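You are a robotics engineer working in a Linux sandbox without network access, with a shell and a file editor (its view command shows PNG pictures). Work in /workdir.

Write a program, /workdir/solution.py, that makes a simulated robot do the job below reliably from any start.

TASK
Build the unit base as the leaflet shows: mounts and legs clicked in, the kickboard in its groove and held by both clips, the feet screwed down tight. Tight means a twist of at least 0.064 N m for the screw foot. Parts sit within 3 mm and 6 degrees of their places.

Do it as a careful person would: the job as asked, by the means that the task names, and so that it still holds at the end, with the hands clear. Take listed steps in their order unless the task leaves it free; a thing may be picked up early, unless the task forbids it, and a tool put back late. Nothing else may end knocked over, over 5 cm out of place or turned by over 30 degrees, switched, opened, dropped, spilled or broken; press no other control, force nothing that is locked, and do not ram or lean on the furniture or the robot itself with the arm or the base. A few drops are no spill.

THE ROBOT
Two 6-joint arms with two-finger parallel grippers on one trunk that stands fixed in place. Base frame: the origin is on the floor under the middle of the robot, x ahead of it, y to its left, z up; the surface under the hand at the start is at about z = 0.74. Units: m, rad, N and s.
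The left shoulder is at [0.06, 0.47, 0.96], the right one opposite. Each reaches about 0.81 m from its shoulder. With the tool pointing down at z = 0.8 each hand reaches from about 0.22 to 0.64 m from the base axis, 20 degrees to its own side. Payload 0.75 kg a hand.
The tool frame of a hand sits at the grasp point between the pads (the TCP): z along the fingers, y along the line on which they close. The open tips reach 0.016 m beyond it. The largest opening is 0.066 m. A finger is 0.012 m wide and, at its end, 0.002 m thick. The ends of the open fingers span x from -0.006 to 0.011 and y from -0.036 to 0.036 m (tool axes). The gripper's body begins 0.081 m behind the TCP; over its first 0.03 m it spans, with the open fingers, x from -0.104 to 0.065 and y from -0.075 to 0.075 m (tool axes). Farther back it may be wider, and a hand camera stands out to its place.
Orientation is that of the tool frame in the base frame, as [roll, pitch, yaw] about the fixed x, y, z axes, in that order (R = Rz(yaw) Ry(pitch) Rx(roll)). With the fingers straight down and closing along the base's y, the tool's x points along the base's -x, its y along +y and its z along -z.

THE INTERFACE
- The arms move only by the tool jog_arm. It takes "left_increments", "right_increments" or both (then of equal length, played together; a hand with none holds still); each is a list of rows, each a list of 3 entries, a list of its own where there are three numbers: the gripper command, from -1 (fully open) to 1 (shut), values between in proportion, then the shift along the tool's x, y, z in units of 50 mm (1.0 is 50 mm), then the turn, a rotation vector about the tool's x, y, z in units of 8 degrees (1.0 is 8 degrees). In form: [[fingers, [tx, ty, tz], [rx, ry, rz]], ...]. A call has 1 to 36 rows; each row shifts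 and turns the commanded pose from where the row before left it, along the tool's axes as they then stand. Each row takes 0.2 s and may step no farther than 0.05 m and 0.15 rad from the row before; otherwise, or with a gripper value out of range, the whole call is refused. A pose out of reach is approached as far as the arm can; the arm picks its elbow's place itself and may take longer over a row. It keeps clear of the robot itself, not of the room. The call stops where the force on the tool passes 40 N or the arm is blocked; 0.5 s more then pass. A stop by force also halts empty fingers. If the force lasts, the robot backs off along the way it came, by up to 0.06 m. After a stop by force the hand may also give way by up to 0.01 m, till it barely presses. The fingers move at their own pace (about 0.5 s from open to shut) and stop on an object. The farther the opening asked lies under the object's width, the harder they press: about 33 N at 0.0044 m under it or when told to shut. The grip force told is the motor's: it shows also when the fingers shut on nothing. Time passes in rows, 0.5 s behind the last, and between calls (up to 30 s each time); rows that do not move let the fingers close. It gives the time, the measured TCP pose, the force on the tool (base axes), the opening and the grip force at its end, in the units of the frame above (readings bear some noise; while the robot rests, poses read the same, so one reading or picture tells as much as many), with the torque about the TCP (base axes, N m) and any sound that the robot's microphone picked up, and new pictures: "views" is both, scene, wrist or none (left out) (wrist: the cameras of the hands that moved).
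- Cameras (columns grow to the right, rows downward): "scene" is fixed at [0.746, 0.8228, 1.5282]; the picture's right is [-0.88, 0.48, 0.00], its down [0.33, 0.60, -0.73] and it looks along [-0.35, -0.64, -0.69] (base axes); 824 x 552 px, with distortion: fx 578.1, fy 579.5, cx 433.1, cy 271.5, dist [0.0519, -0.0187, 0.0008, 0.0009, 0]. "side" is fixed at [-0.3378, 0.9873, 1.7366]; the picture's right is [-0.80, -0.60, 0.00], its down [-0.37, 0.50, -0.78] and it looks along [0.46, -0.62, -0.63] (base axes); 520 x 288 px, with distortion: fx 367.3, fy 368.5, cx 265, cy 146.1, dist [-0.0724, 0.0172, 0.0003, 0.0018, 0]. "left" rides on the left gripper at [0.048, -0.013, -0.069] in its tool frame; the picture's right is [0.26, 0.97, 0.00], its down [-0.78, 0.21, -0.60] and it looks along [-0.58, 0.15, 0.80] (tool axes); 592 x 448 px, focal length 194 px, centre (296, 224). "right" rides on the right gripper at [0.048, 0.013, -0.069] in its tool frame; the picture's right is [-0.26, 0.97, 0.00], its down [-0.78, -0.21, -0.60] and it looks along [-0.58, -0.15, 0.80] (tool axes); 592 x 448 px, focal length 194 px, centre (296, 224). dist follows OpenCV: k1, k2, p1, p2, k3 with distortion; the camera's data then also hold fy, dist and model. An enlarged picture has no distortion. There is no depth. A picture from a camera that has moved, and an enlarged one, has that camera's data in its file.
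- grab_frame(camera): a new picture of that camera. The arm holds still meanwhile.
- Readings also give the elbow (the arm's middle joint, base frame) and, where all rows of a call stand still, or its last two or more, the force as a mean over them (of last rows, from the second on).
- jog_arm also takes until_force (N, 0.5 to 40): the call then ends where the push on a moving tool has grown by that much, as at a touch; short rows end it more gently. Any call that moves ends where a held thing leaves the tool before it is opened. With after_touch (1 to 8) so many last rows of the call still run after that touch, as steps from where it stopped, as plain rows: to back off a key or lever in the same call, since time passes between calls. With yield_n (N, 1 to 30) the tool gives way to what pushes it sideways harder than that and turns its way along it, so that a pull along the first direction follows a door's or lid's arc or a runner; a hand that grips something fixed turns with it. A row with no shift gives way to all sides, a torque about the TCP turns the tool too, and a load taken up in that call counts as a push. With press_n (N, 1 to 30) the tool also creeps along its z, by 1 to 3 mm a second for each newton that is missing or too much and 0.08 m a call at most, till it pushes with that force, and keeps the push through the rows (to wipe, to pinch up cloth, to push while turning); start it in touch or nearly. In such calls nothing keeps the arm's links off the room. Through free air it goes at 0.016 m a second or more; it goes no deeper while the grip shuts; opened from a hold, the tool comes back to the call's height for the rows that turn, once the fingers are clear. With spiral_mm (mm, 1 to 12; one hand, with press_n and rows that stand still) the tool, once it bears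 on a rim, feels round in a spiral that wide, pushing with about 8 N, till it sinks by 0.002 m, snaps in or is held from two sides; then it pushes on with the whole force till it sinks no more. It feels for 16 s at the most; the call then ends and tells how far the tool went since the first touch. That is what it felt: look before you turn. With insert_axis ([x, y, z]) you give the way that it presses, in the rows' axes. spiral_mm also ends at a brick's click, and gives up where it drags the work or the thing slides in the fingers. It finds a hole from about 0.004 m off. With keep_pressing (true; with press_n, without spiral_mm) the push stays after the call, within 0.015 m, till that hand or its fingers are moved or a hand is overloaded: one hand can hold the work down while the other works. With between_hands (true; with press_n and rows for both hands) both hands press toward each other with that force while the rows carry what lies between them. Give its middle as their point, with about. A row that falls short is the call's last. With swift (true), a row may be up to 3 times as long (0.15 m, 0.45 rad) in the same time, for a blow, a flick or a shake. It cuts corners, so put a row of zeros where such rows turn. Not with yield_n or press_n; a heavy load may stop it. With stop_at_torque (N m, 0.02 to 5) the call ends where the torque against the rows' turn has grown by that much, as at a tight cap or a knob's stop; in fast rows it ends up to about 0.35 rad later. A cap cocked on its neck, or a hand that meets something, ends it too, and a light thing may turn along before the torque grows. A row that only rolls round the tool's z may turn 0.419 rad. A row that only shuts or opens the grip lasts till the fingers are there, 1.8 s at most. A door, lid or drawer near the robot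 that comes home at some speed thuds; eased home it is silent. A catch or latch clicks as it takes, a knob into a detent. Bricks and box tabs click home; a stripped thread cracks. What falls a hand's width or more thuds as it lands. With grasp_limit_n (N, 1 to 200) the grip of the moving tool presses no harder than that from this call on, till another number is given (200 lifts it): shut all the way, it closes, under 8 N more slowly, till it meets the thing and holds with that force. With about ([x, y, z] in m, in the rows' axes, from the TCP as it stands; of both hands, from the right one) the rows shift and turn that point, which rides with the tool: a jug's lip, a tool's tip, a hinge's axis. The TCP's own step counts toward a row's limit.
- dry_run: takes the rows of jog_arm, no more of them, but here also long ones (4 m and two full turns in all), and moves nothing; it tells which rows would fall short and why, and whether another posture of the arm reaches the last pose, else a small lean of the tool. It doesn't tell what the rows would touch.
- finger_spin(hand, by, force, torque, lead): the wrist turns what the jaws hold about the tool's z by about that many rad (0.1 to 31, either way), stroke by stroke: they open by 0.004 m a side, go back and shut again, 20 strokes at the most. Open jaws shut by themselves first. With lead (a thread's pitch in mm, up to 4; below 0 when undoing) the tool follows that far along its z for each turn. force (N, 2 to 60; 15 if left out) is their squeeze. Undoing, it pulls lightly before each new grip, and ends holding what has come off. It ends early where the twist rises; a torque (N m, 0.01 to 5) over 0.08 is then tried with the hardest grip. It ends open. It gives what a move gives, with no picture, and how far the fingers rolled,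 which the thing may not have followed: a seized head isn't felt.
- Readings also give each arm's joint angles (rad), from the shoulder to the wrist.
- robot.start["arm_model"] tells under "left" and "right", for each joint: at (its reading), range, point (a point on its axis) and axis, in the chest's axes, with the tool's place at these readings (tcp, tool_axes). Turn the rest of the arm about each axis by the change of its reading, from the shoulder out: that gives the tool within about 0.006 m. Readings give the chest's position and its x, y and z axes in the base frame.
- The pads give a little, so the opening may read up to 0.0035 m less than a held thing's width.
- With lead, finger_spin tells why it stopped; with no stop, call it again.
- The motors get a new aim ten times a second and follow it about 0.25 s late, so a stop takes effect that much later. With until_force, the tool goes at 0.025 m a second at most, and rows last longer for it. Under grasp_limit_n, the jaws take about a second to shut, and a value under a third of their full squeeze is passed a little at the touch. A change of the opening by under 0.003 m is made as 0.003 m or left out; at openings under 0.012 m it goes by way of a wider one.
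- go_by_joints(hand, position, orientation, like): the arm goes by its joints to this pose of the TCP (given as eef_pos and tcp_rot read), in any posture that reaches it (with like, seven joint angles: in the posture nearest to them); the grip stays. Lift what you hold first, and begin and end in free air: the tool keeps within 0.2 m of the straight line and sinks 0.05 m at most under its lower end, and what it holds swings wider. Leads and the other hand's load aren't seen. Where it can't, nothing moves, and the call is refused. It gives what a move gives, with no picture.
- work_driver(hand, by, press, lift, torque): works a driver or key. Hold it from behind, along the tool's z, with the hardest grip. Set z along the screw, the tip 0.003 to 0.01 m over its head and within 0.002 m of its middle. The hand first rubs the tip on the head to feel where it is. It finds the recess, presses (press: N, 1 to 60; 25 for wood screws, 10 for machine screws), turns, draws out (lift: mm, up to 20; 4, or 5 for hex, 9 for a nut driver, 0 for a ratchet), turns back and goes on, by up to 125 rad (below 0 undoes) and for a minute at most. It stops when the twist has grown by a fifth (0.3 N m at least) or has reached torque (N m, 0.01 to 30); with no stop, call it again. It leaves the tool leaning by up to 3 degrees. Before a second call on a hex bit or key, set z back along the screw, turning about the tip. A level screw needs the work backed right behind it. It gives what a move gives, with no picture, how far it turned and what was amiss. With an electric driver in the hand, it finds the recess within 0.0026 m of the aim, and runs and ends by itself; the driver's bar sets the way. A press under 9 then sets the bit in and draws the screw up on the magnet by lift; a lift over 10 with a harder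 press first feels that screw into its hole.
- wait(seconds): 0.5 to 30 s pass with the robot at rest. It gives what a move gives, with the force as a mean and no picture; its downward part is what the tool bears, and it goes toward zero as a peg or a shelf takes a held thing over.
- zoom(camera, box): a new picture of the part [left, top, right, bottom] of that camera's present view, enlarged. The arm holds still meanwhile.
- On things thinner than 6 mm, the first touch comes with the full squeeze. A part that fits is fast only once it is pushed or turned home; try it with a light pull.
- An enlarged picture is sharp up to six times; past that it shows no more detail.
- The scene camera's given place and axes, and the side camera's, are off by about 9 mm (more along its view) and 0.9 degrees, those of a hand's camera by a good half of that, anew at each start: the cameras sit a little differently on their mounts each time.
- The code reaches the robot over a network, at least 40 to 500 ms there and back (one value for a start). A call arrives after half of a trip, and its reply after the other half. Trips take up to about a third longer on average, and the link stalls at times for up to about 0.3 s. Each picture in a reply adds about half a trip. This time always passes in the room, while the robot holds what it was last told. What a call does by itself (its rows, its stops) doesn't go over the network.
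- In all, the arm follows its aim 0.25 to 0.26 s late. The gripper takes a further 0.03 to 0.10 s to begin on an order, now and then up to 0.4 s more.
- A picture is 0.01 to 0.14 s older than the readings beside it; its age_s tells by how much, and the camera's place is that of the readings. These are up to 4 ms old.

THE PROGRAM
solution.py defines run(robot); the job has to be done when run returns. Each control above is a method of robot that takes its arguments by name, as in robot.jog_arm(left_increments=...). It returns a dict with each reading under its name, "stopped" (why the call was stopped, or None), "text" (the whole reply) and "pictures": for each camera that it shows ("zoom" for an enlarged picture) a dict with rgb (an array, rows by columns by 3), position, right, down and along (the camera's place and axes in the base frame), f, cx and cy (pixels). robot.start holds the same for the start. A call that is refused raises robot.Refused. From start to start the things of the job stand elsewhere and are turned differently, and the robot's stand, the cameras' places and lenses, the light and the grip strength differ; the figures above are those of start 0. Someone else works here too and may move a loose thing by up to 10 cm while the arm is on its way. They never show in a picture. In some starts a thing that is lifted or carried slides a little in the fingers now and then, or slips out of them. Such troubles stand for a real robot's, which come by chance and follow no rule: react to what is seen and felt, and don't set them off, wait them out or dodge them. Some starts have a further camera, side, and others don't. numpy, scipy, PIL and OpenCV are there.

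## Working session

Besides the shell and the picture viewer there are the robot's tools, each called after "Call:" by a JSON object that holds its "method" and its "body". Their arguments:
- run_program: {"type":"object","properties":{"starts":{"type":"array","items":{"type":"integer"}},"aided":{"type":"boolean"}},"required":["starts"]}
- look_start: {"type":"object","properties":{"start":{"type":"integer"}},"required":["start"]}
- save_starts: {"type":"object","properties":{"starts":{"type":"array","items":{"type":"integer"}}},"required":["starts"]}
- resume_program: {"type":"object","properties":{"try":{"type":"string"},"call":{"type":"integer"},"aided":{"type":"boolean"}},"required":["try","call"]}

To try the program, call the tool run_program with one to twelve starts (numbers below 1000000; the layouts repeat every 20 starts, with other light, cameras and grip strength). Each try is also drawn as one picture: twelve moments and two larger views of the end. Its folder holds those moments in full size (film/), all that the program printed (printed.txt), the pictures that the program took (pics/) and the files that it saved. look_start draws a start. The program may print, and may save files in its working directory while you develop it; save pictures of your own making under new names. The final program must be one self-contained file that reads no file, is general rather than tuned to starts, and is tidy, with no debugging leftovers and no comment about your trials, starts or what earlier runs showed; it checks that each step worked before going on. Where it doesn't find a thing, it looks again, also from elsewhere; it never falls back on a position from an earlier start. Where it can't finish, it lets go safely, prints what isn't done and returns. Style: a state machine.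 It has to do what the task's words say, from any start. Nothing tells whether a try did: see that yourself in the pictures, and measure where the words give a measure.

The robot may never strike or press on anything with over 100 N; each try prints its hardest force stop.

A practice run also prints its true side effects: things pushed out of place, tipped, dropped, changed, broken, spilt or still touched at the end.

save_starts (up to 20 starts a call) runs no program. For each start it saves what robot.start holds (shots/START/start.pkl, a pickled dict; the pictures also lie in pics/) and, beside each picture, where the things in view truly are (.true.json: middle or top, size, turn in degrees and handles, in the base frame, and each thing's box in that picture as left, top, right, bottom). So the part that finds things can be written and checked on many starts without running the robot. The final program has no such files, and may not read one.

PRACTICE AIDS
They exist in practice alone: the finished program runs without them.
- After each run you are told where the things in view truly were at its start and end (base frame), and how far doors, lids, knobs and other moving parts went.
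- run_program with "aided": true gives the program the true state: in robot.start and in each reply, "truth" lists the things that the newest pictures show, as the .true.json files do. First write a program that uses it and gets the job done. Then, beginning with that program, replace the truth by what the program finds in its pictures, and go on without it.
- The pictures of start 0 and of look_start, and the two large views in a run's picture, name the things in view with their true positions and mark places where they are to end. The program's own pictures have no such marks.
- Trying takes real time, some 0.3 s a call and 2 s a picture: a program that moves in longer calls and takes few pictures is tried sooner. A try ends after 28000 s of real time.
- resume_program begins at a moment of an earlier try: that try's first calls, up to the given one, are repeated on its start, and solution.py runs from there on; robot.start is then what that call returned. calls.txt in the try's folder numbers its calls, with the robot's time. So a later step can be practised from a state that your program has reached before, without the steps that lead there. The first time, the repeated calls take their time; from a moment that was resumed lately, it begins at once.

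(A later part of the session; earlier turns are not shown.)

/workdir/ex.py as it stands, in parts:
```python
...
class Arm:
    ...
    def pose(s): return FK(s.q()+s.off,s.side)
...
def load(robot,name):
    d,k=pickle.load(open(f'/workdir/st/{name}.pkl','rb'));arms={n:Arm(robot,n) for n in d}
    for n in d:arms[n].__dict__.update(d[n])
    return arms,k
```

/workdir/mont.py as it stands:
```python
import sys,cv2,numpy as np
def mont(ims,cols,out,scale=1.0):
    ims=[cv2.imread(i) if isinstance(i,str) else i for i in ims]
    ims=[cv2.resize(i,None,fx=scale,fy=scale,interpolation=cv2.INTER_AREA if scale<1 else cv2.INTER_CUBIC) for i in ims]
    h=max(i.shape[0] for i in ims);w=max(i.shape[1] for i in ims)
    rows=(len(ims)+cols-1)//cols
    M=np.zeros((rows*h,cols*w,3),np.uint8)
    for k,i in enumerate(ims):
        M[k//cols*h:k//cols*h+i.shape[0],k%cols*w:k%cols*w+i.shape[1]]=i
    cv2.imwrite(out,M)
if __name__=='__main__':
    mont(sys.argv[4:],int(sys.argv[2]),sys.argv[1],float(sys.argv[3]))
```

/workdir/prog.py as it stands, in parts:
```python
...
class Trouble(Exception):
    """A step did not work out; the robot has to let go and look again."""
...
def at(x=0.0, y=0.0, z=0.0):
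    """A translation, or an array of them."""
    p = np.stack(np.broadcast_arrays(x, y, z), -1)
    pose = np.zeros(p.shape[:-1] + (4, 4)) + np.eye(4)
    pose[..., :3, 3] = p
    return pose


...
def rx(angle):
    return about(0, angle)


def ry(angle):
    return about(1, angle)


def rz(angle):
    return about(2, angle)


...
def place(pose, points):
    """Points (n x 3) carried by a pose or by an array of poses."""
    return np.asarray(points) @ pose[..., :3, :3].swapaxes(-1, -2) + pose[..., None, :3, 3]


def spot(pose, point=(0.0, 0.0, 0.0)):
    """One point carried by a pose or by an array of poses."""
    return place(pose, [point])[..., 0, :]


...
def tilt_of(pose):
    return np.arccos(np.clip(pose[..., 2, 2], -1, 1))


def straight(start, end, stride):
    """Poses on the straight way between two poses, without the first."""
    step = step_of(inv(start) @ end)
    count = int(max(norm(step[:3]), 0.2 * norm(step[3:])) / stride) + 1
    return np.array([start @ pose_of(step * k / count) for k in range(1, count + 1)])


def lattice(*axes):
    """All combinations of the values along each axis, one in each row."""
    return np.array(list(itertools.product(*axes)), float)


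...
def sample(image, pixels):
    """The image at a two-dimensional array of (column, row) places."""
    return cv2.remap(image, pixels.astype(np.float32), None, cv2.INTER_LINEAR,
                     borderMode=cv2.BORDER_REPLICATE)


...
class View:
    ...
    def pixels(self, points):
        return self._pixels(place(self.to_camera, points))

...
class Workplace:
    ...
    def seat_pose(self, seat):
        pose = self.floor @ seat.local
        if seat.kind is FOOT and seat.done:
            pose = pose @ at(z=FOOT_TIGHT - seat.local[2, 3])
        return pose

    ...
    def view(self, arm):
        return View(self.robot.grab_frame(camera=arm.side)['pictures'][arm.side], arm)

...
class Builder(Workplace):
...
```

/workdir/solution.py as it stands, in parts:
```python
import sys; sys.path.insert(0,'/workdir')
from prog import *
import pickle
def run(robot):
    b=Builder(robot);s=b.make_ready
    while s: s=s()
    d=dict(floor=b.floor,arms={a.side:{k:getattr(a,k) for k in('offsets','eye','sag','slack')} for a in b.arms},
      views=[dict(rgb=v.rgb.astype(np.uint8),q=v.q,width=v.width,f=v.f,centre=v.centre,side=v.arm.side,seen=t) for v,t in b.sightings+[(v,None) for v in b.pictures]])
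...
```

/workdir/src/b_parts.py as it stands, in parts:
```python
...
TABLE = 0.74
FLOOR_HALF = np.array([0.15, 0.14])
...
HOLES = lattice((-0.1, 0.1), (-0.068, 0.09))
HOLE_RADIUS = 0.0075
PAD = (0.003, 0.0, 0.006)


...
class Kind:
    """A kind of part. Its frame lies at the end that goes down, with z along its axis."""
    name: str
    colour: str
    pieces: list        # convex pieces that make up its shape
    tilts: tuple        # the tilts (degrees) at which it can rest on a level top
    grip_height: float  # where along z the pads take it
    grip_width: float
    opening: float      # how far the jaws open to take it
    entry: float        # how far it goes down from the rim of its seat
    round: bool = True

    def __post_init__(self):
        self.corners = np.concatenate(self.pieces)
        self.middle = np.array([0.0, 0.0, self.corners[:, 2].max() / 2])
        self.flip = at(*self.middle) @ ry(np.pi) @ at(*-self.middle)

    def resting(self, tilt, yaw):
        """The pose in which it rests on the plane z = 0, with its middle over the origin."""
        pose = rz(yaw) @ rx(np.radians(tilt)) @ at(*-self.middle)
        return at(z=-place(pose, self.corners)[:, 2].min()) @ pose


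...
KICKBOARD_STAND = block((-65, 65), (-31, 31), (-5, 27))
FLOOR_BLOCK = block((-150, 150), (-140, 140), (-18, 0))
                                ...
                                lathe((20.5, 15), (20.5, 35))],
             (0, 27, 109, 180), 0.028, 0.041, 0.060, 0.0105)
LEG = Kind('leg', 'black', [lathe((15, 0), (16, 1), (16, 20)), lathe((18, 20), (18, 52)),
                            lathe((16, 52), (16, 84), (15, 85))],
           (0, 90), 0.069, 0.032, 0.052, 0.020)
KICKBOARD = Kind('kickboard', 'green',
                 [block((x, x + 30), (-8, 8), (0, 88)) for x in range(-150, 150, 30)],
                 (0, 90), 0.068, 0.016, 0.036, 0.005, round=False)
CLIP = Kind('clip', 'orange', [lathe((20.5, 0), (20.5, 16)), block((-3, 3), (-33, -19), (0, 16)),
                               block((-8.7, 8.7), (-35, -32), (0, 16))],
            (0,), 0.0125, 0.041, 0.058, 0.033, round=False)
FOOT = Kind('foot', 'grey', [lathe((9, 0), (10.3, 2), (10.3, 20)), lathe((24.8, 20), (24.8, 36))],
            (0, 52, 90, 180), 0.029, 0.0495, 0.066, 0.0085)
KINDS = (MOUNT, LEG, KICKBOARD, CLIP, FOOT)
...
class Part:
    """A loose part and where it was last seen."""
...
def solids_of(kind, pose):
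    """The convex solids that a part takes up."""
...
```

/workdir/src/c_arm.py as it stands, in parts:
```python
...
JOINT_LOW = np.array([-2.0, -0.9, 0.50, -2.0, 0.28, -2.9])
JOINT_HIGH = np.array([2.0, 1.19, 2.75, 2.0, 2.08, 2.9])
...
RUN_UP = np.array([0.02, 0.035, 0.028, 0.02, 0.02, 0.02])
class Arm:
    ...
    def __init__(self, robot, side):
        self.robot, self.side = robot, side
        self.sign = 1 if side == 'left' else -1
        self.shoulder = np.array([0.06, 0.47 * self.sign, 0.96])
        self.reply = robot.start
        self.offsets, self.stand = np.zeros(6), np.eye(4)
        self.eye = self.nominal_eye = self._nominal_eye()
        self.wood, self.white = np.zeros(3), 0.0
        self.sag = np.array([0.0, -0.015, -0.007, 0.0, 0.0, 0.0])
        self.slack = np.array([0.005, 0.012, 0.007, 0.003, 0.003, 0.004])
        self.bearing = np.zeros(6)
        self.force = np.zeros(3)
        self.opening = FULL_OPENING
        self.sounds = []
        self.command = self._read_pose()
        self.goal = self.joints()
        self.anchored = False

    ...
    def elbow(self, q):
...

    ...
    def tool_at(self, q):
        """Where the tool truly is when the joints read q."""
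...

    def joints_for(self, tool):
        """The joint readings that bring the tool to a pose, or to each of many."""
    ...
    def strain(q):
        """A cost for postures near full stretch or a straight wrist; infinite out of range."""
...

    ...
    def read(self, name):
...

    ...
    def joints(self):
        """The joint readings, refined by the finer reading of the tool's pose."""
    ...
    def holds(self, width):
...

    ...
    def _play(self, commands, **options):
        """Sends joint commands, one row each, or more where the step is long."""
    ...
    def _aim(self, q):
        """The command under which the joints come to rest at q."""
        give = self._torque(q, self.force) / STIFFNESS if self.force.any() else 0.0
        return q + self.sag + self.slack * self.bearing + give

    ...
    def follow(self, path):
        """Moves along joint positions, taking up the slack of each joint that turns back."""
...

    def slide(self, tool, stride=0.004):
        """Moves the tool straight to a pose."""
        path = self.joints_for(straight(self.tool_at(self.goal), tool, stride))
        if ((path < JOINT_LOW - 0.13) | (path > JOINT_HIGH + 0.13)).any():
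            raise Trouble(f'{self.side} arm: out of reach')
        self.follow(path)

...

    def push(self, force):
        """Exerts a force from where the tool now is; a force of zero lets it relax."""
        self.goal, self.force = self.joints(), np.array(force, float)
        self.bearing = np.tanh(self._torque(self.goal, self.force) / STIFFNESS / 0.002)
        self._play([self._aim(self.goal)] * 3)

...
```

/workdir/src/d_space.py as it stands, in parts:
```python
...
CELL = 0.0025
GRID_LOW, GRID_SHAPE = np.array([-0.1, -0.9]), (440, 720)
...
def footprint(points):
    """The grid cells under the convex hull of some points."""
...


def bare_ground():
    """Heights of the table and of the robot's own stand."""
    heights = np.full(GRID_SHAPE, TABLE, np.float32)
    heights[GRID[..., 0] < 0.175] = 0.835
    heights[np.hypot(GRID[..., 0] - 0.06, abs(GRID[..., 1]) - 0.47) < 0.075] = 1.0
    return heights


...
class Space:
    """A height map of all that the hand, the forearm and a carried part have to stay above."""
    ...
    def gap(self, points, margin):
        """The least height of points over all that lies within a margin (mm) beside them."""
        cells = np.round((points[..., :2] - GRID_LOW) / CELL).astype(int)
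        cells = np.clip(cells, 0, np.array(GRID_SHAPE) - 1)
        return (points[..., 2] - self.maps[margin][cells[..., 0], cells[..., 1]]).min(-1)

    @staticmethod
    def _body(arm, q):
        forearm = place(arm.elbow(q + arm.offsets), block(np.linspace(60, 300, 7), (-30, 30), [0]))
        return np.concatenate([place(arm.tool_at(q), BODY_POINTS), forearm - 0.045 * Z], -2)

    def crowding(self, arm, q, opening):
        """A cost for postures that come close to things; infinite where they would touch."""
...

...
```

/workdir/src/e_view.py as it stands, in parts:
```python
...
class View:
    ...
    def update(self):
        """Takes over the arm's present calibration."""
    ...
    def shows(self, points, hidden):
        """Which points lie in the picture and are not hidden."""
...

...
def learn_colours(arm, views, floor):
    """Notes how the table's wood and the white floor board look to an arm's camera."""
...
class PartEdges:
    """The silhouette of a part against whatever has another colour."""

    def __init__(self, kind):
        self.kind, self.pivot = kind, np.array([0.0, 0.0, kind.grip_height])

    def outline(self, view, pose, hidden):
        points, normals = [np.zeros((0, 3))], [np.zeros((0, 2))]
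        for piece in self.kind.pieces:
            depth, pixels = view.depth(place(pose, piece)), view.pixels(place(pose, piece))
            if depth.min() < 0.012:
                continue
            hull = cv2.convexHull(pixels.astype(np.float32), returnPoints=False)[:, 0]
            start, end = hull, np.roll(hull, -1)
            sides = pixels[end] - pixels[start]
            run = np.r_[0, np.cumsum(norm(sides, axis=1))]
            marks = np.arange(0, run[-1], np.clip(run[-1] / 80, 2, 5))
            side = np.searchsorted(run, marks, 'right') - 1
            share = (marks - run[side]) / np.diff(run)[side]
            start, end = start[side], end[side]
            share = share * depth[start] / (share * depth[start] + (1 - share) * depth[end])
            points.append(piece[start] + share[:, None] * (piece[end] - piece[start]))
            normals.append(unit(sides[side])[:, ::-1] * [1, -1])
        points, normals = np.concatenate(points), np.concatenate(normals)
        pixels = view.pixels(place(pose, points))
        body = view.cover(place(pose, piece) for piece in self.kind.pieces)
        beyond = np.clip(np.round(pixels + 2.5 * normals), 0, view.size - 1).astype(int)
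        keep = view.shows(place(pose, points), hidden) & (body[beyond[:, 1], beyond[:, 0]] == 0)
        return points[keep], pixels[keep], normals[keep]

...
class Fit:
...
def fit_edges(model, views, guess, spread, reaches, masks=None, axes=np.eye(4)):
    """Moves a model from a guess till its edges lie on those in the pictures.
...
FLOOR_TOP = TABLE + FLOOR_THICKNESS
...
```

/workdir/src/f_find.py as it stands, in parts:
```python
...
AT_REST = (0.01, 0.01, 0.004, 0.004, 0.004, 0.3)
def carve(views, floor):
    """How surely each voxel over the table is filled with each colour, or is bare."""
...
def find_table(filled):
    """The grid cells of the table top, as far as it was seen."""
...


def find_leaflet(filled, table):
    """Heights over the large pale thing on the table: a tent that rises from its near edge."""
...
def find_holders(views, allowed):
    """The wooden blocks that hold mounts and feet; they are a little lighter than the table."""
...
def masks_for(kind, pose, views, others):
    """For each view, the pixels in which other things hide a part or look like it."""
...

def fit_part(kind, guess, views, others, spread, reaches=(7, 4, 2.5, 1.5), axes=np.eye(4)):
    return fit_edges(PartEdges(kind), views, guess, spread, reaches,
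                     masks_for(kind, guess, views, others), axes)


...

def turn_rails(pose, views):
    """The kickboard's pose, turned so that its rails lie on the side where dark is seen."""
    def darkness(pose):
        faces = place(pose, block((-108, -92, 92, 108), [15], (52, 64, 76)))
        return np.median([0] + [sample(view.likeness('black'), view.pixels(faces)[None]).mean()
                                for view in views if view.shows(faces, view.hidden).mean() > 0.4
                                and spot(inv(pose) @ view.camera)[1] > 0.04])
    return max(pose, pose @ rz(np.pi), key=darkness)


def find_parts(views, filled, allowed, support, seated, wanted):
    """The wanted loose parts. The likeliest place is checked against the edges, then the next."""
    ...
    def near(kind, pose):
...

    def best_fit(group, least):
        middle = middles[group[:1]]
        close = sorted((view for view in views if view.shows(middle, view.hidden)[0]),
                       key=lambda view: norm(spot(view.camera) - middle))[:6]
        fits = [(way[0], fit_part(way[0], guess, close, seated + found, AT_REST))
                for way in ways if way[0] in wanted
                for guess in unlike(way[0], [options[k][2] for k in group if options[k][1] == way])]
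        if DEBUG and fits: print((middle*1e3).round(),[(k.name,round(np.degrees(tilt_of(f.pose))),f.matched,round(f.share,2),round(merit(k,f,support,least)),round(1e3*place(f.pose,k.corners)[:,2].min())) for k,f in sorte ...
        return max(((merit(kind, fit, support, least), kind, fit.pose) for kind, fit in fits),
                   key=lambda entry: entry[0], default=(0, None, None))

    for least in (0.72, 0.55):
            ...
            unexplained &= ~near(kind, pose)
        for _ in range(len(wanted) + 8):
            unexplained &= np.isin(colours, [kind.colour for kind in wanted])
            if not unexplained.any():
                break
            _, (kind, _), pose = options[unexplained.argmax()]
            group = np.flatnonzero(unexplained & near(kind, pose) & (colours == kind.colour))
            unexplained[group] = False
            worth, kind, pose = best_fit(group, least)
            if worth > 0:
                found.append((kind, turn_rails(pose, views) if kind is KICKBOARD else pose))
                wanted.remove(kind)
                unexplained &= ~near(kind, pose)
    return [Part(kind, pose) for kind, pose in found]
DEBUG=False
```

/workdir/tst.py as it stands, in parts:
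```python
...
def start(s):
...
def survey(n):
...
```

```bash
cd /workdir; export OMP_NUM_THREADS=1 OPENBLAS_NUM_THREADS=1
python3 - <<'E'
p='/workdir/src/b_parts.py';s=open(p).read()
s=s.replace('''    grip_height: float  # where along z the pads take it
    grip_width: float
    opening: float      # how far the jaws open to take it
''','''    holds: tuple        # height, width and steepest lean (degrees) of each place to grip it
''')
s=s.replace("(0, 27, 109, 180), 0.028, 0.041, 0.060, 0.0105)","(0, 27, 109, 180), [(0.028, 0.041, 60)], 0.0105)")
s=s.replace("(0, 90), 0.069, 0.032, 0.052, 0.020)","(0, 90), [(0.069, 0.032, 90), (0.042, 0.036, 130)], 0.020)")
s=s.replace("(0, 90), 0.068, 0.016, 0.036, 0.005, round=False)","(0, 90), [(0.068, 0.016, 40)], 0.005, round=False)")
s=s.replace("(0,), 0.0125, 0.041, 0.058, 0.033, round=False)","(0,), [(0.013, 0.041, 40)], 0.033, round=False)")
s=s.replace("(0, 52, 90, 180), 0.029, 0.0495, 0.066, 0.0085)","(0, 52, 90, 180), [(0.030, 0.0495, 130)], 0.0085)")
s=s.replace("    holds: tuple  ","    holds: list   ")
s=s.replace("PAD = (0.003, 0.0, 0.006)\n","PAD = np.array([0.003, 0.0, 0.006])\n")
open(p,'w').write(s)

p='/workdir/src/e_view.py';s=open(p).read()
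s=s.replace('''    """The silhouette of a part against whatever has another colour."""

    def __init__(self, kind):
        self.kind, self.pivot = kind, np.array([0.0, 0.0, kind.grip_height])
''','''    """The silhouette of a part against whatever has another colour, above some height."""

    def __init__(self, kind, above):
        self.kind, self.above, self.pivot = kind, above, np.array([0.0, 0.0, kind.holds[0][0]])
''')
s=s.replace("""        keep = view.shows(place(pose, points), hidden) & (body[beyond[:, 1], beyond[:, 0]] == 0)
""","""        keep = (view.shows(place(pose, points), hidden) & (body[beyond[:, 1], beyond[:, 0]] == 0)
                & (place(pose, points)[:, 2] > self.above))
""")
open(p,'w').write(s)

p='/workdir/src/f_find.py';s=open(p).read()
i=s.index('def fit_part');j=s.index('def turn_rails')
s=s[:i]+'''def fit_part(kind, guess, views, others, spread, above=0.0, axes=np.eye(4)):
    return fit_edges(PartEdges(kind, above), views, guess, spread, (7, 4, 2.5, 1.5),
                     masks_for(kind, guess, views, others), axes)


def fit_resting(kind, guess, views, others, support, spread=AT_REST):
    """Fits a part that rests on something; the fit is void where the part would float."""
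    under = support[footprint(place(guess, kind.corners))]
    fit = fit_part(kind, guess, views, others, spread, np.median(under) - 0.002)
    lowest = place(fit.pose, kind.corners)[:, 2].min()
    return fit if TABLE - 0.006 < lowest < under.max() + 0.0065 else Fit(guess)


def merit(kind, fit):
    """Ranks fits. A foot's stem is seldom seen, so a foot is rather taken to stand on it."""
    return fit.matched * fit.share * (1.3 if kind is FOOT and tilt_of(fit.pose) < 1.2 else 1.0)


'''+s[j:]
s=s.replace("fit_part(way[0], guess, close, seated + found, AT_REST))","fit_resting(way[0], guess, close, seated + found, support))")
import re
s=re.sub(r"        if DEBUG.*\n","",s).replace("DEBUG=False\n","")
s=s.replace('''        return max(((merit(kind, fit, support, least), kind, fit.pose) for kind, fit in fits),
                   key=lambda entry: entry[0], default=(0, None, None))
''','''        return max(((kind, fit) for kind, fit in fits if fit.share > least and fit.matched > 60),
                   key=lambda pair: merit(*pair), default=(None, None))
''')
s=s.replace('''            worth, kind, pose = best_fit(group, least)
            if worth > 0:
                found.append((kind, turn_rails(pose, views) if kind is KICKBOARD else pose))
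                wanted.remove(kind)
                unexplained &= ~near(kind, pose)
''','''            kind, fit = best_fit(group, least)
            if fit:
                found.append((kind, turn_rails(fit.pose, views) if kind is KICKBOARD else fit.pose))
                wanted.remove(kind)
                unexplained &= ~near(kind, fit.pose)
''')
open(p,'w').write(s)

p='/workdir/src/c_arm.py';s=open(p).read()
s=s.replace("        self.bearing = np.zeros(6)\n        self.force","        self.bearing, self.trim = np.zeros(6), np.zeros(6)\n        self.force")
s=s.replace("return q + self.sag + self.slack * self.bearing + give","return q + self.sag + self.trim + self.slack * self.bearing + give")
i=s.index('    def slide(');j=s.index('    def push(')
s=s[:i]+'''    def _within_range(self, path):
        if ((path < JOINT_LOW - 0.13) | (path > JOINT_HIGH + 0.1)).any():
            raise Trouble(f'{self.side} arm: out of reach')
        return path

    def miss(self, tool, point=PAD):
        """How far a point that rides with the tool is from where a tool pose would put it."""
        return spot(tool, point) - spot(self.tool(), point)

    def slide(self, tool, stride=0.005):
        """Moves the tool straight to a pose."""
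        way = straight(self.tool_at(self.goal), tool, stride)
        self.follow(self._within_range(self.joints_for(way)))

    def reach(self, tool, tolerance, tries=3, point=PAD):
        """Slides to a pose and corrects what the joints then lag; tells how far off it stays."""
        self.slide(tool)
        for _ in range(tries):
            if not tolerance < norm(self.miss(tool, point)) < 0.02:
                break
            target, self.goal = self.goal, self.joints()
            self.trim = self.trim + 0.8 * (target - self.goal)
            self.follow([target])
        return norm(self.miss(tool, point))

    def settle(self, tool, point, tolerance):
        """Comes down to a pose with a run-up in each joint, till a point is right."""
        self.goal, below = self._within_range(self.joints_for(at(z=[0, -0.008]) @ tool))
        self.bearing = np.where(below >= self.goal, 1.0, -1.0)
        run_up = self.bearing * RUN_UP + below - self.goal
        for gain in (0.9, 0.7, 0.6, 0.5, 0.5, 0.5, 0.5, 0.0):
            self._play([self._aim(self.goal) - k * run_up for k in (1.2, 1, 0.5, 0.25, 0.1, 0)])
            miss = norm(self.miss(tool, point) * [1, 1, 0.4])
            if not tolerance < miss < 0.02:
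                break
            self.trim = self.trim + gain * (self.goal - self.joints())
        if miss > 0.004:
            self.anchored = False
            raise Trouble(f'{self.side} arm: does not come to its aim')

'''+s[j:]
open(p,'w').write(s)
E
cat > src/g_plan.py <<'E'


# ------------------------------------------------------------------------------------ planning

TURNS = rz(np.arange(36) * np.pi / 18)
LEANS = np.array([0] + [sign * lean for lean in (10, 20, 30, 40, 50, 60, 75, 90, 110, 130)
                        for sign in (1, -1)])
JAW_ROOM = 0.014
HOVER = 0.014
KICKBOARD_LEAN = at(y=-0.004) @ rx(0.15) @ at(y=0.008)
EASY_REACH = 0.555


@dataclass(eq=False)
class Move:
    """One pick and put. It ends in a seat, or else on the floor board for a new grasp."""
    arm: Arm
    part: Part
    held: np.ndarray  # the part's pose in the tool frame
    width: float
    goal: np.ndarray  # the part's pose at the end, in the floor board's frame
    seat: Seat
    cost: float


class Grips:
    """The ways to take a kind of part: tool poses in the part's frame, up to its own symmetry."""

    def __init__(self, kind):
        turns = ([0] if kind.round else [0, 180] if kind is KICKBOARD
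                 else [side + skew for side in (90, 270) for skew in (0, -15, 15, -30, 30)])
        rows = [(turn, lean, height, width) for height, width, steepest in kind.holds
                for lean in LEANS[abs(LEANS) <= steepest] for turn in turns]
        turn, lean, height, self.widths = np.array(rows, float).T
        self.kind, self.leans = kind, np.radians(lean)
        self.tools = rz(np.radians(turn)) @ at(z=height) @ ry(np.pi - self.leans) @ at(*-PAD)
        self.penalty = 0.15 * (height != height[0]) + 0.3 * np.sin(2 * np.radians(turn)) ** 2

    def rate(self, arms, space, pose, hover):
        """For each arm and grip, the least cost of holding the part at a pose, and the tool there.

        hover: a displacement of the part that has to be in reach as well.
        """
        tools = pose @ TURNS[:None if self.kind.round else 1, None] @ self.tools
        costs = np.zeros((len(arms),) + tools.shape[:2])
        for arm, cost in zip(arms, costs):
            q = arm.joints_for(tools)
            cost += (0.6 * arm.strain(q) + 0.6 * arm.strain(arm.joints_for(hover @ tools))
                     + 0.5 * (1 + tools[..., 2, 2]) + 2 * tools[..., 2, 1] ** 2)
            cost[tools[..., 2, 2] > -0.4] = np.inf
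            for width in set(self.widths):
                check = np.isfinite(cost) & (self.widths == width)
                cost[check] += space.crowding(arm, q[check], width + JAW_ROOM)
        return costs.min(1), tools[costs.argmin(1), np.arange(len(self.tools))]

    def rate_resting(self, arms, space, pose):
        return self.rate(arms, space, pose, at(z=0.045))

    def rate_seat(self, arms, space, pose):
        """As rate, for pressing the part into a seat, which is surer with an upright tool."""
        lean = pose @ KICKBOARD_LEAN @ inv(pose) if self.kind is KICKBOARD else np.eye(4)
        costs, tools = self.rate(arms, space, pose, at(z=self.kind.entry + HOVER) @ lean)
        return costs + 0.8 * self.leans ** 2 + 0.2 * (self.leans < 0), tools


def stations(kind, space, floor):
    """Free places on the floor board where a part can be set down, upright or on its side."""
    if kind is KICKBOARD:
        return []
    ways = [(0, 0)] if kind.round else [(0, yaw) for yaw in np.arange(4) * np.pi / 2]
    poses = [floor @ at(x, y) @ kind.resting(*way) for way in ways
             for x, y in lattice((-0.09, -0.045, 0, 0.045, 0.09), (-0.055, 0.01, 0.08))]
    poses += [floor @ at(0, y) @ kind.resting(tilt, yaw) for tilt in kind.tilts if 80 < tilt < 120
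              for y in (-0.035, 0.05) for yaw in np.arange(12) * np.pi / 6]
    return [pose for pose in poses
            if space.gap(place(pose, kind.corners) * [1, 1, 0], 25) > -FLOOR_TOP - 0.004]


def plan_move(work, parts, seats):
    """The first move on the cheapest way of one of the parts into one of the seats."""
    grips, floor = Grips(parts[0].kind), work.floor
    space = work.space(without=parts if len(parts) == 1 else ())
    ends = [(seat, work.seat_pose(seat)) for seat in seats]
    costs, tools = zip(*(grips.rate_seat(work.arms, space, pose) for _, pose in ends))
    takes = [grips.rate_resting(work.arms, work.space(without=[part]), part.pose) for part in parts]
    takes = [(cost + grips.penalty + 0.4 * part.failures * work.random.random(cost.shape), tool)
             for part, (cost, tool) in zip(parts, takes)]
    places = stations(grips.kind, space, floor)
    if places and min((cost + np.min(costs, 0)).min() for cost, _ in takes) > 1.2:
        rests, rest_tools = zip(*(grips.rate_resting(work.arms, space, pose) for pose in places))
        rests = np.array(rests) + 0.5 * grips.penalty
        onward = np.min(costs, 0)
        for _ in range(3):
            puts = rests + 1.0 + (rests + onward).min((1, 2), keepdims=True)
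            onward = np.minimum(onward, puts.min(0))
        ends += [(None, pose) for pose in places]
        costs, tools = costs + tuple(puts), tools + rest_tools
    totals = np.array([cost + np.array(costs) for cost, _ in takes])
    which, end, side, grip = np.unravel_index(totals.argmin(), totals.shape)
    held = inv(takes[which][1][side, grip]) @ parts[which].pose
    return Move(work.arms[side], parts[which], held, grips.widths[grip],
                inv(floor) @ tools[end][side, grip] @ held, ends[end][0], totals.min())


def plan_shift(work):
    """A clear shift of the floor board that brings its open seats within easy reach, or None."""
    shifts = lattice(np.arange(-36, 13) * 0.005, np.arange(-28, 29) * 0.005, [0])
    seats = [seat for seat in work.seats if not seat.done and seat.kind in (KICKBOARD, FOOT)]
    points = np.array([spot(work.seat_pose(seat), (0, -0.02 * (seat.kind is KICKBOARD), 0))
                       for seat in seats])
    reach = np.array([norm((points + shifts[:, None] - arm.shoulder)[..., :2], axis=2)
                      for arm in work.arms]).min(0)
    beyond = norm(np.maximum(reach - EASY_REACH, 0), axis=1)

    loose = Space(work.ground, [solid for part in work.parts
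                                for solid in solids_of(part.kind, part.pose)])
    cells = CELL * (np.stack(np.indices((181, 181)), -1) - 90)
    stamp = np.float32((abs(cells @ work.floor[:2, :2]) < FLOOR_HALF + 0.008).all(-1))
    overlap = cv2.filter2D(np.float32(loose.heights > TABLE + 0.002), -1, stamp)
    swept = look_up(overlap, spot(work.floor) + shifts[:, None] * np.linspace(0, 1, 30)[:, None])
    holes = place(work.floor, np.pad(HOLES, ((0, 0), (0, 1)))) + shifts[:, None]
    borne = look_up(ndimage.binary_erosion(work.table, iterations=5), holes).all(1)
    clear = borne & (np.diff(swept, axis=1) < 0.5).all(1)

    best = np.where(clear, beyond + 0.03 * norm(shifts, axis=1), np.inf).argmin()
    now = beyond[norm(shifts, axis=1).argmin()]
    worth = 0.004 if all(seat.kind is FOOT for seat in seats) else 0.02
    if clear[best] and now > 0.015 and now - beyond[best] > worth:
        return shifts[best]
    return None
E
python3 - <<'E'
p='/workdir/src/d_space.py';s=open(p).read()
s=s.replace('''def bare_ground():''','''def look_up(image, points):
    """The values of a grid map under some points."""
    cells = np.round((points[..., :2] - GRID_LOW) / CELL).astype(int)
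    cells = np.clip(cells, 0, np.array(GRID_SHAPE) - 1)
    return image[cells[..., 0], cells[..., 1]]


def bare_ground():''')
s=s.replace('''        cells = np.round((points[..., :2] - GRID_LOW) / CELL).astype(int)
        cells = np.clip(cells, 0, np.array(GRID_SHAPE) - 1)
        return (points[..., 2] - self.maps[margin][cells[..., 0], cells[..., 1]]).min(-1)
''','''        return (points[..., 2] - look_up(self.maps[margin], points)).min(-1)
''')
s=s.replace("place(arm.elbow(q + arm.offsets), block","place(arm.elbow(q), block")
open(p,'w').write(s)
E
python3 build.py
cat > dev/plan.py <<'E'
import sys; sys.path.insert(0,'/workdir')
from tst import *
EDGE={0:.17,1:.17,2:.215,6:.17,9:.265,10:.27,11:.265,12:.22,13:.22,14:.21,18:.2,19:.215}
def world(s):
    b,vs,_=survey(s)
    for a in b.arms:learn_colours(a,[v for v in vs if v.arm is a and v.seen is not None],b.floor)
    V=vs[-20:];F=carve(V,b.floor)
    b.table=find_table(F);G=np.maximum(bare_ground(),find_leaflet(F,b.table));H=find_holders(vs,b.table)
    b.parts=find_parts(V,F,b.table&(G<0.8),Space(G,H+[place(b.floor,FLOOR_BLOCK)]).heights,[],[s.kind for s in b.seats])
    K=[p.pose for p in b.parts if p.kind is KICKBOARD][0]
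    b.ground=Space(G,H+[place(K,KICKBOARD_STAND)]).heights
    return dict(table=b.table,ground=b.ground,floor=b.floor,parts=[(p.kind.name,p.pose) for p in b.parts])
import os
for s in map(int,sys.argv[1:]):
    f=f'dev/w{s}.pkl'
    if not os.path.exists(f): pickle.dump(world(s),open(f,'wb'))
    d=pickle.load(open(f,'rb'));b=Builder(start(s%20));b.__dict__.update(d);K={k.name:k for k in KINDS}
    b.parts=[Part(K[n],p) for n,p in d['parts']];out=[];t0=time.time()
    for it in range(50):
        open_=[t for t in b.seats if not t.done]
        if not open_:break
        kind=open_[0].kind;parts=[p for p in b.parts if p.kind is kind];st=[p for p in parts if (abs(spot(inv(b.floor)@p.pose)[:2])<FLOOR_HALF).all()]
        if not st and b.seats[0].done+b.seats[1].done+b.seats[2].done+b.seats[3].done:
            sh=plan_shift(b)
            if sh is not None: b.floor=at(*sh)@b.floor;out.append('SHIFT(%d,%d)'%tuple(sh[:2]*1e3));continue
        m=plan_move(b,st or parts,[t for t in open_ if t.kind is kind])
        if not np.isfinite(m.cost): out.append('STUCK '+kind.name);break
        lean=lambda T:np.degrees(np.arccos(-T[2,2]))
        out.append('%s%s %d/%d%s %.1f'%(kind.name[0].upper(),m.arm.side[0],lean(m.part.pose@inv(m.held)),lean(b.floor@m.goal@inv(m.held)),'' if m.seat else '>'+'%d'%np.degrees(tilt_of(m.goal)),m.cost))
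        if m.seat:
            m.seat.filled=m.seat.done=True;b.parts.remove(m.part)
            if kind is FOOT: out[-1]+='r%d'%(1e3*min(norm((spot(b.seat_pose(m.seat))-a.shoulder)[:2]) for a in b.arms))
        else: m.part.pose=b.floor@m.goal
    print(s,'%.0fs'%(time.time()-t0),' | '.join(out))
E
python3 dev/plan.py 0 101 102 106 109 110 > /tmp/a 2>&1 & python3 dev/plan.py 111 112 113 114 118 119 > /tmp/b 2>&1; wait; cat /tmp/a /tmp/b
```

```text
/workdir/dev/plan.py:28: RuntimeWarning: invalid value encountered in arccos
  lean=lambda T:np.degrees(np.arccos(-T[2,2]))
0 6s Ml 0/0 0.0 | SHIFT(-70,20) | Ml 0/0 0.0 | Ml 0/0 0.0 | Ml 0/0 0.1 | Lr 0/0 0.0 | Lr 29/59 2.4 | Lr 0/20>90 5.5 | Ll 0/10>90 2.5 | Ll 41/49 1.2 | Lr 19/20>90 6.4 | Ll 0/0>90 3.2 | Ll 41/49 1.7 | Kl 0/0 0.3 | Cl 0/0 0.2 | Cl 20/19 1.2 | Fr 0/0 0.0r486 | Fr 20/20 0.2r568 | Fr 50/49 1.6r313 | Fr 39/40>0 4.3 | Fl 9/10 0.4r429
101 5s Ml 0/0 0.0 | SHIFT(-60,-10) | Ml 0/0 0.0 | Ml 0/0 0.0 | Ml 19/19 0.3 | Lr 0/0 0.0 | Lr 0/0 0.0 | Lr 20/22>90 2.9 | Ll 40/50 1.4 | Lr 20/10>90 3.4 | Ll 41/49 1.9 | Kl 0/0 0.2 | Cl 0/0 0.2 | Cl 0/0 0.3 | Fr 0/0 0.0r469 | Fr 0/0 0.0r552 | Fr 29/30 0.4r377 | Fr 49/50 1.4r485
102 5s Ml 0/0 0.0 | SHIFT(-30,15) | Ml 40/40 0.9 | Ml 20/20>0 1.3 | Mr 20/20 0.2 | Ml 40/40 2.4 | Lr 0/0 0.0 | SHIFT(-130,-5) | Lr 0/0 0.0 | Lr 31/59 1.8 | Lr 0/0>90 3.1 | Lr 41/49 1.9 | Kl 0/0 0.2 | Cl 0/0 0.2 | Cl 20/20>0 1.9 | Cr 10/10 0.5 | Fr 0/0 0.0r396 | Fr 0/0 0.0r509 | Fr 9/10 0.1r469 | Fr 29/29 0.6r554
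Traceback (most recent call last):
  File "/workdir/dev/plan.py", line 29, in <module>
    out.append('%s%s %d/%d%s %.1f'%(kind.name[0].upper(),m.arm.side[0],lean(m.part.pose@inv(m.held)),lean(b.floor@m.goal@inv(m.held)),'' if m.seat else '>'+'%d'%np.degrees(tilt_of(m.goal)),m.cost))
               ~~~~~~~~~~~~~~~~~~~^~~~~~~~~~~~~~~~~~~~~~~~~~~~~~~~~~~~~~~~~~~~~~~~~~~~~~~~~~~~~~~~~~~~~~~~~~~~~~~~~~~~~~~~~~~~~~~~~~~~~~~~~~~~~~~~~~~~~~~~~~~~~~~~~~~~~~~~~~~~~~~~~~~~~~~~~~~~~~~~~~
ValueError: cannot convert float NaN to integer
111 4s Ml 0/0 0.0 | SHIFT(-110,20) | Ml 0/0 0.0 | Ml 10/10 0.0 | Ml 39/40 1.1 | Lr 40/49 1.6 | Lr 30/59 1.6 | SHIFT(0,-100) | Lr 22/22>90 3.0 | Ll 31/59 1.5 | STUCK leg
112 4s Ml 0/0 0.0 | SHIFT(-95,10) | Ml 0/0 0.0 | Ml 0/0 0.0 | Ml 30/29 1.1 | Ll 10/0>90 3.1 | Ll 41/50 1.2 | Lr 40/50>0 2.3 | Ll 0/0 0.0 | Lr 17/17>90 5.5 | Ll 30/59 1.4 | STUCK leg
113 4s Ml 0/0 0.0 | SHIFT(-85,5) | Ml 0/0 0.0 | Ml 0/0 0.0 | Ml 29/29 0.5 | Lr 0/0 0.0 | Lr 0/0 0.0 | Lr 30/59 1.7 | Lr 0/10>90 2.8 | Ll 31/59>0 1.7 | Ll 0/0 0.0 | Kl 0/0 0.0 | Cl 0/0 0.3 | Cl 0/0 0.4 | Fr 9/9 0.0r549 | Fr 0/0 0.0r445 | Fr 19/20 0.2r423 | Fr 29/30 0.8r552
114 6s Ml 0/0 0.0 | SHIFT(-20,20) | Ml 0/0 0.0 | Ml 30/29 0.4 | Ml 29/29 0.5 | Lr 9/10 0.1 | Ll 9/10>90 3.1 | Ll 40/50 1.2 | SHIFT(-125,-10) | Lr 41/41>90 4.4 | Ll 31/59 1.5 | Lr 20/9>90 6.5 | Ll 0/0>90 3.2 | Ll 41/49 1.7 | SHIFT(0,-85) | Kl 0/0 0.2 | Cl 0/0 0.2 | Cl 10/10 0.6 | Fr 0/0 0.0r453 | Fr 0/0 0.0r554 | Fr 19/20 0.2r395 | Fr 39/40 1.0r486
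118 5s Ml 0/0 0.0 | SHIFT(-45,15) | Ml 20/19 0.3 | Ml 39/40 0.7 | Ml 9/9>0 1.1 | Mr 9/10 0.0 | Lr 0/0 0.0 | SHIFT(-80,0) | Lr 0/0 0.0 | Lr 30/59>0 1.7 | Lr 10/10 0.0 | Lr 10/0>90 3.9 | Lr 41/50 1.9 | Kl 0/0 0.2 | Cl 0/0 0.2 | Cl 0/0>0 2.2 | Cr 10/10 0.4 | Fr 0/0 0.0r408 | Fr 0/0 0.0r522 | Fr 9/10 0.0r467 | Fr 29/29 0.6r553
119 4s Ml 0/0 0.0 | SHIFT(-135,-30) | Ml 0/0 0.0 | Ml 0/0 0.0 | Ml 19/19 0.2 | Lr 0/0 0.0 | Lr 9/10 0.0 | Lr 31/59 2.1 | Lr 20/20>90 3.6 | Ll 30/59 1.5 | Kl 0/0 0.2 | Cl 0/0 0.3 | Cl 0/0 0.4 | Fr 0/0 0.0r499 | Fr 9/10 0.0r567 | Fr 11/40 0.5r361 | Fr 49/50 1.8r485
```

```bash
cd /workdir; export OMP_NUM_THREADS=1 OPENBLAS_NUM_THREADS=1
cat > dev/leaf.py <<'E'
import sys; sys.path.insert(0,'/workdir')
from tst import *
from mont import mont
import warnings;warnings.simplefilter('ignore')
ims=[]
for s,y in ((112,0.03),(114,0.05),(0,0.06)):
    b,vs,_=survey(s)
    xs,zs=np.meshgrid(np.arange(.56,.9,.001),np.arange(.99,.73,-.001));C=0
    for dy in np.arange(-.12,.12,.004):
        P=np.dstack([xs,np.full_like(xs,y+dy)+0,zs]);L=[]
        if abs(dy)>0.04: continue
        for v in vs:
            im=sample(np.log(v.rgb+8)[...,1]-np.log(np.percentile(v.rgb[...,1],99)+8),v.pixels(P));im[~v.shows(P,v.hidden)]=np.nan;L.append(im)
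        C=C+np.nan_to_num(np.nanmedian(abs(L-np.nanmedian(L,0)),0))
    im=cv2.cvtColor(np.uint8(np.clip(C/20*1500,0,255)),cv2.COLOR_GRAY2BGR)
    d=pickle.load(open(f'dev/w{s}.pkl','rb'));h=look_up(d['ground'],np.c_[xs[0],np.full(xs.shape[1],y)])
    for i,z in enumerate(h):cv2.circle(im,(i,int((.99-z)*1000)),0,(0,0,255))
    ims.append(im)
mont(ims,3,'v/a.png',1.5)
E
time python3 dev/leaf.py
```

```text
real	0m30.054s
user	0m29.497s
sys	0m0.540s
```

```bash
cd /workdir; ls; wc -l src/*.py; cat build.py
```

```text
__pycache__
build.py
dev
ex.py
ex2.py
kin.py
lay.py
mont.py
old
pics
plot.py
prog.py
runs
shots
sil.py
solution.py
src
st
start0
tst.py
v
vis.py
  102 src/a_head.py
   99 src/b_parts.py
  240 src/c_arm.py
  121 src/d_space.py
  333 src/e_view.py
  200 src/f_find.py
  130 src/g_plan.py
  102 src/h_robot.py
   53 src/k_builder.py
 1380 total
import glob,sys
src=''.join(open(f).read() for f in sorted(glob.glob('/workdir/src/*.py')))
open('/workdir/prog.py','w').write(src)
if 'final' in sys.argv: open('/workdir/solution.py','w').write(src)
```

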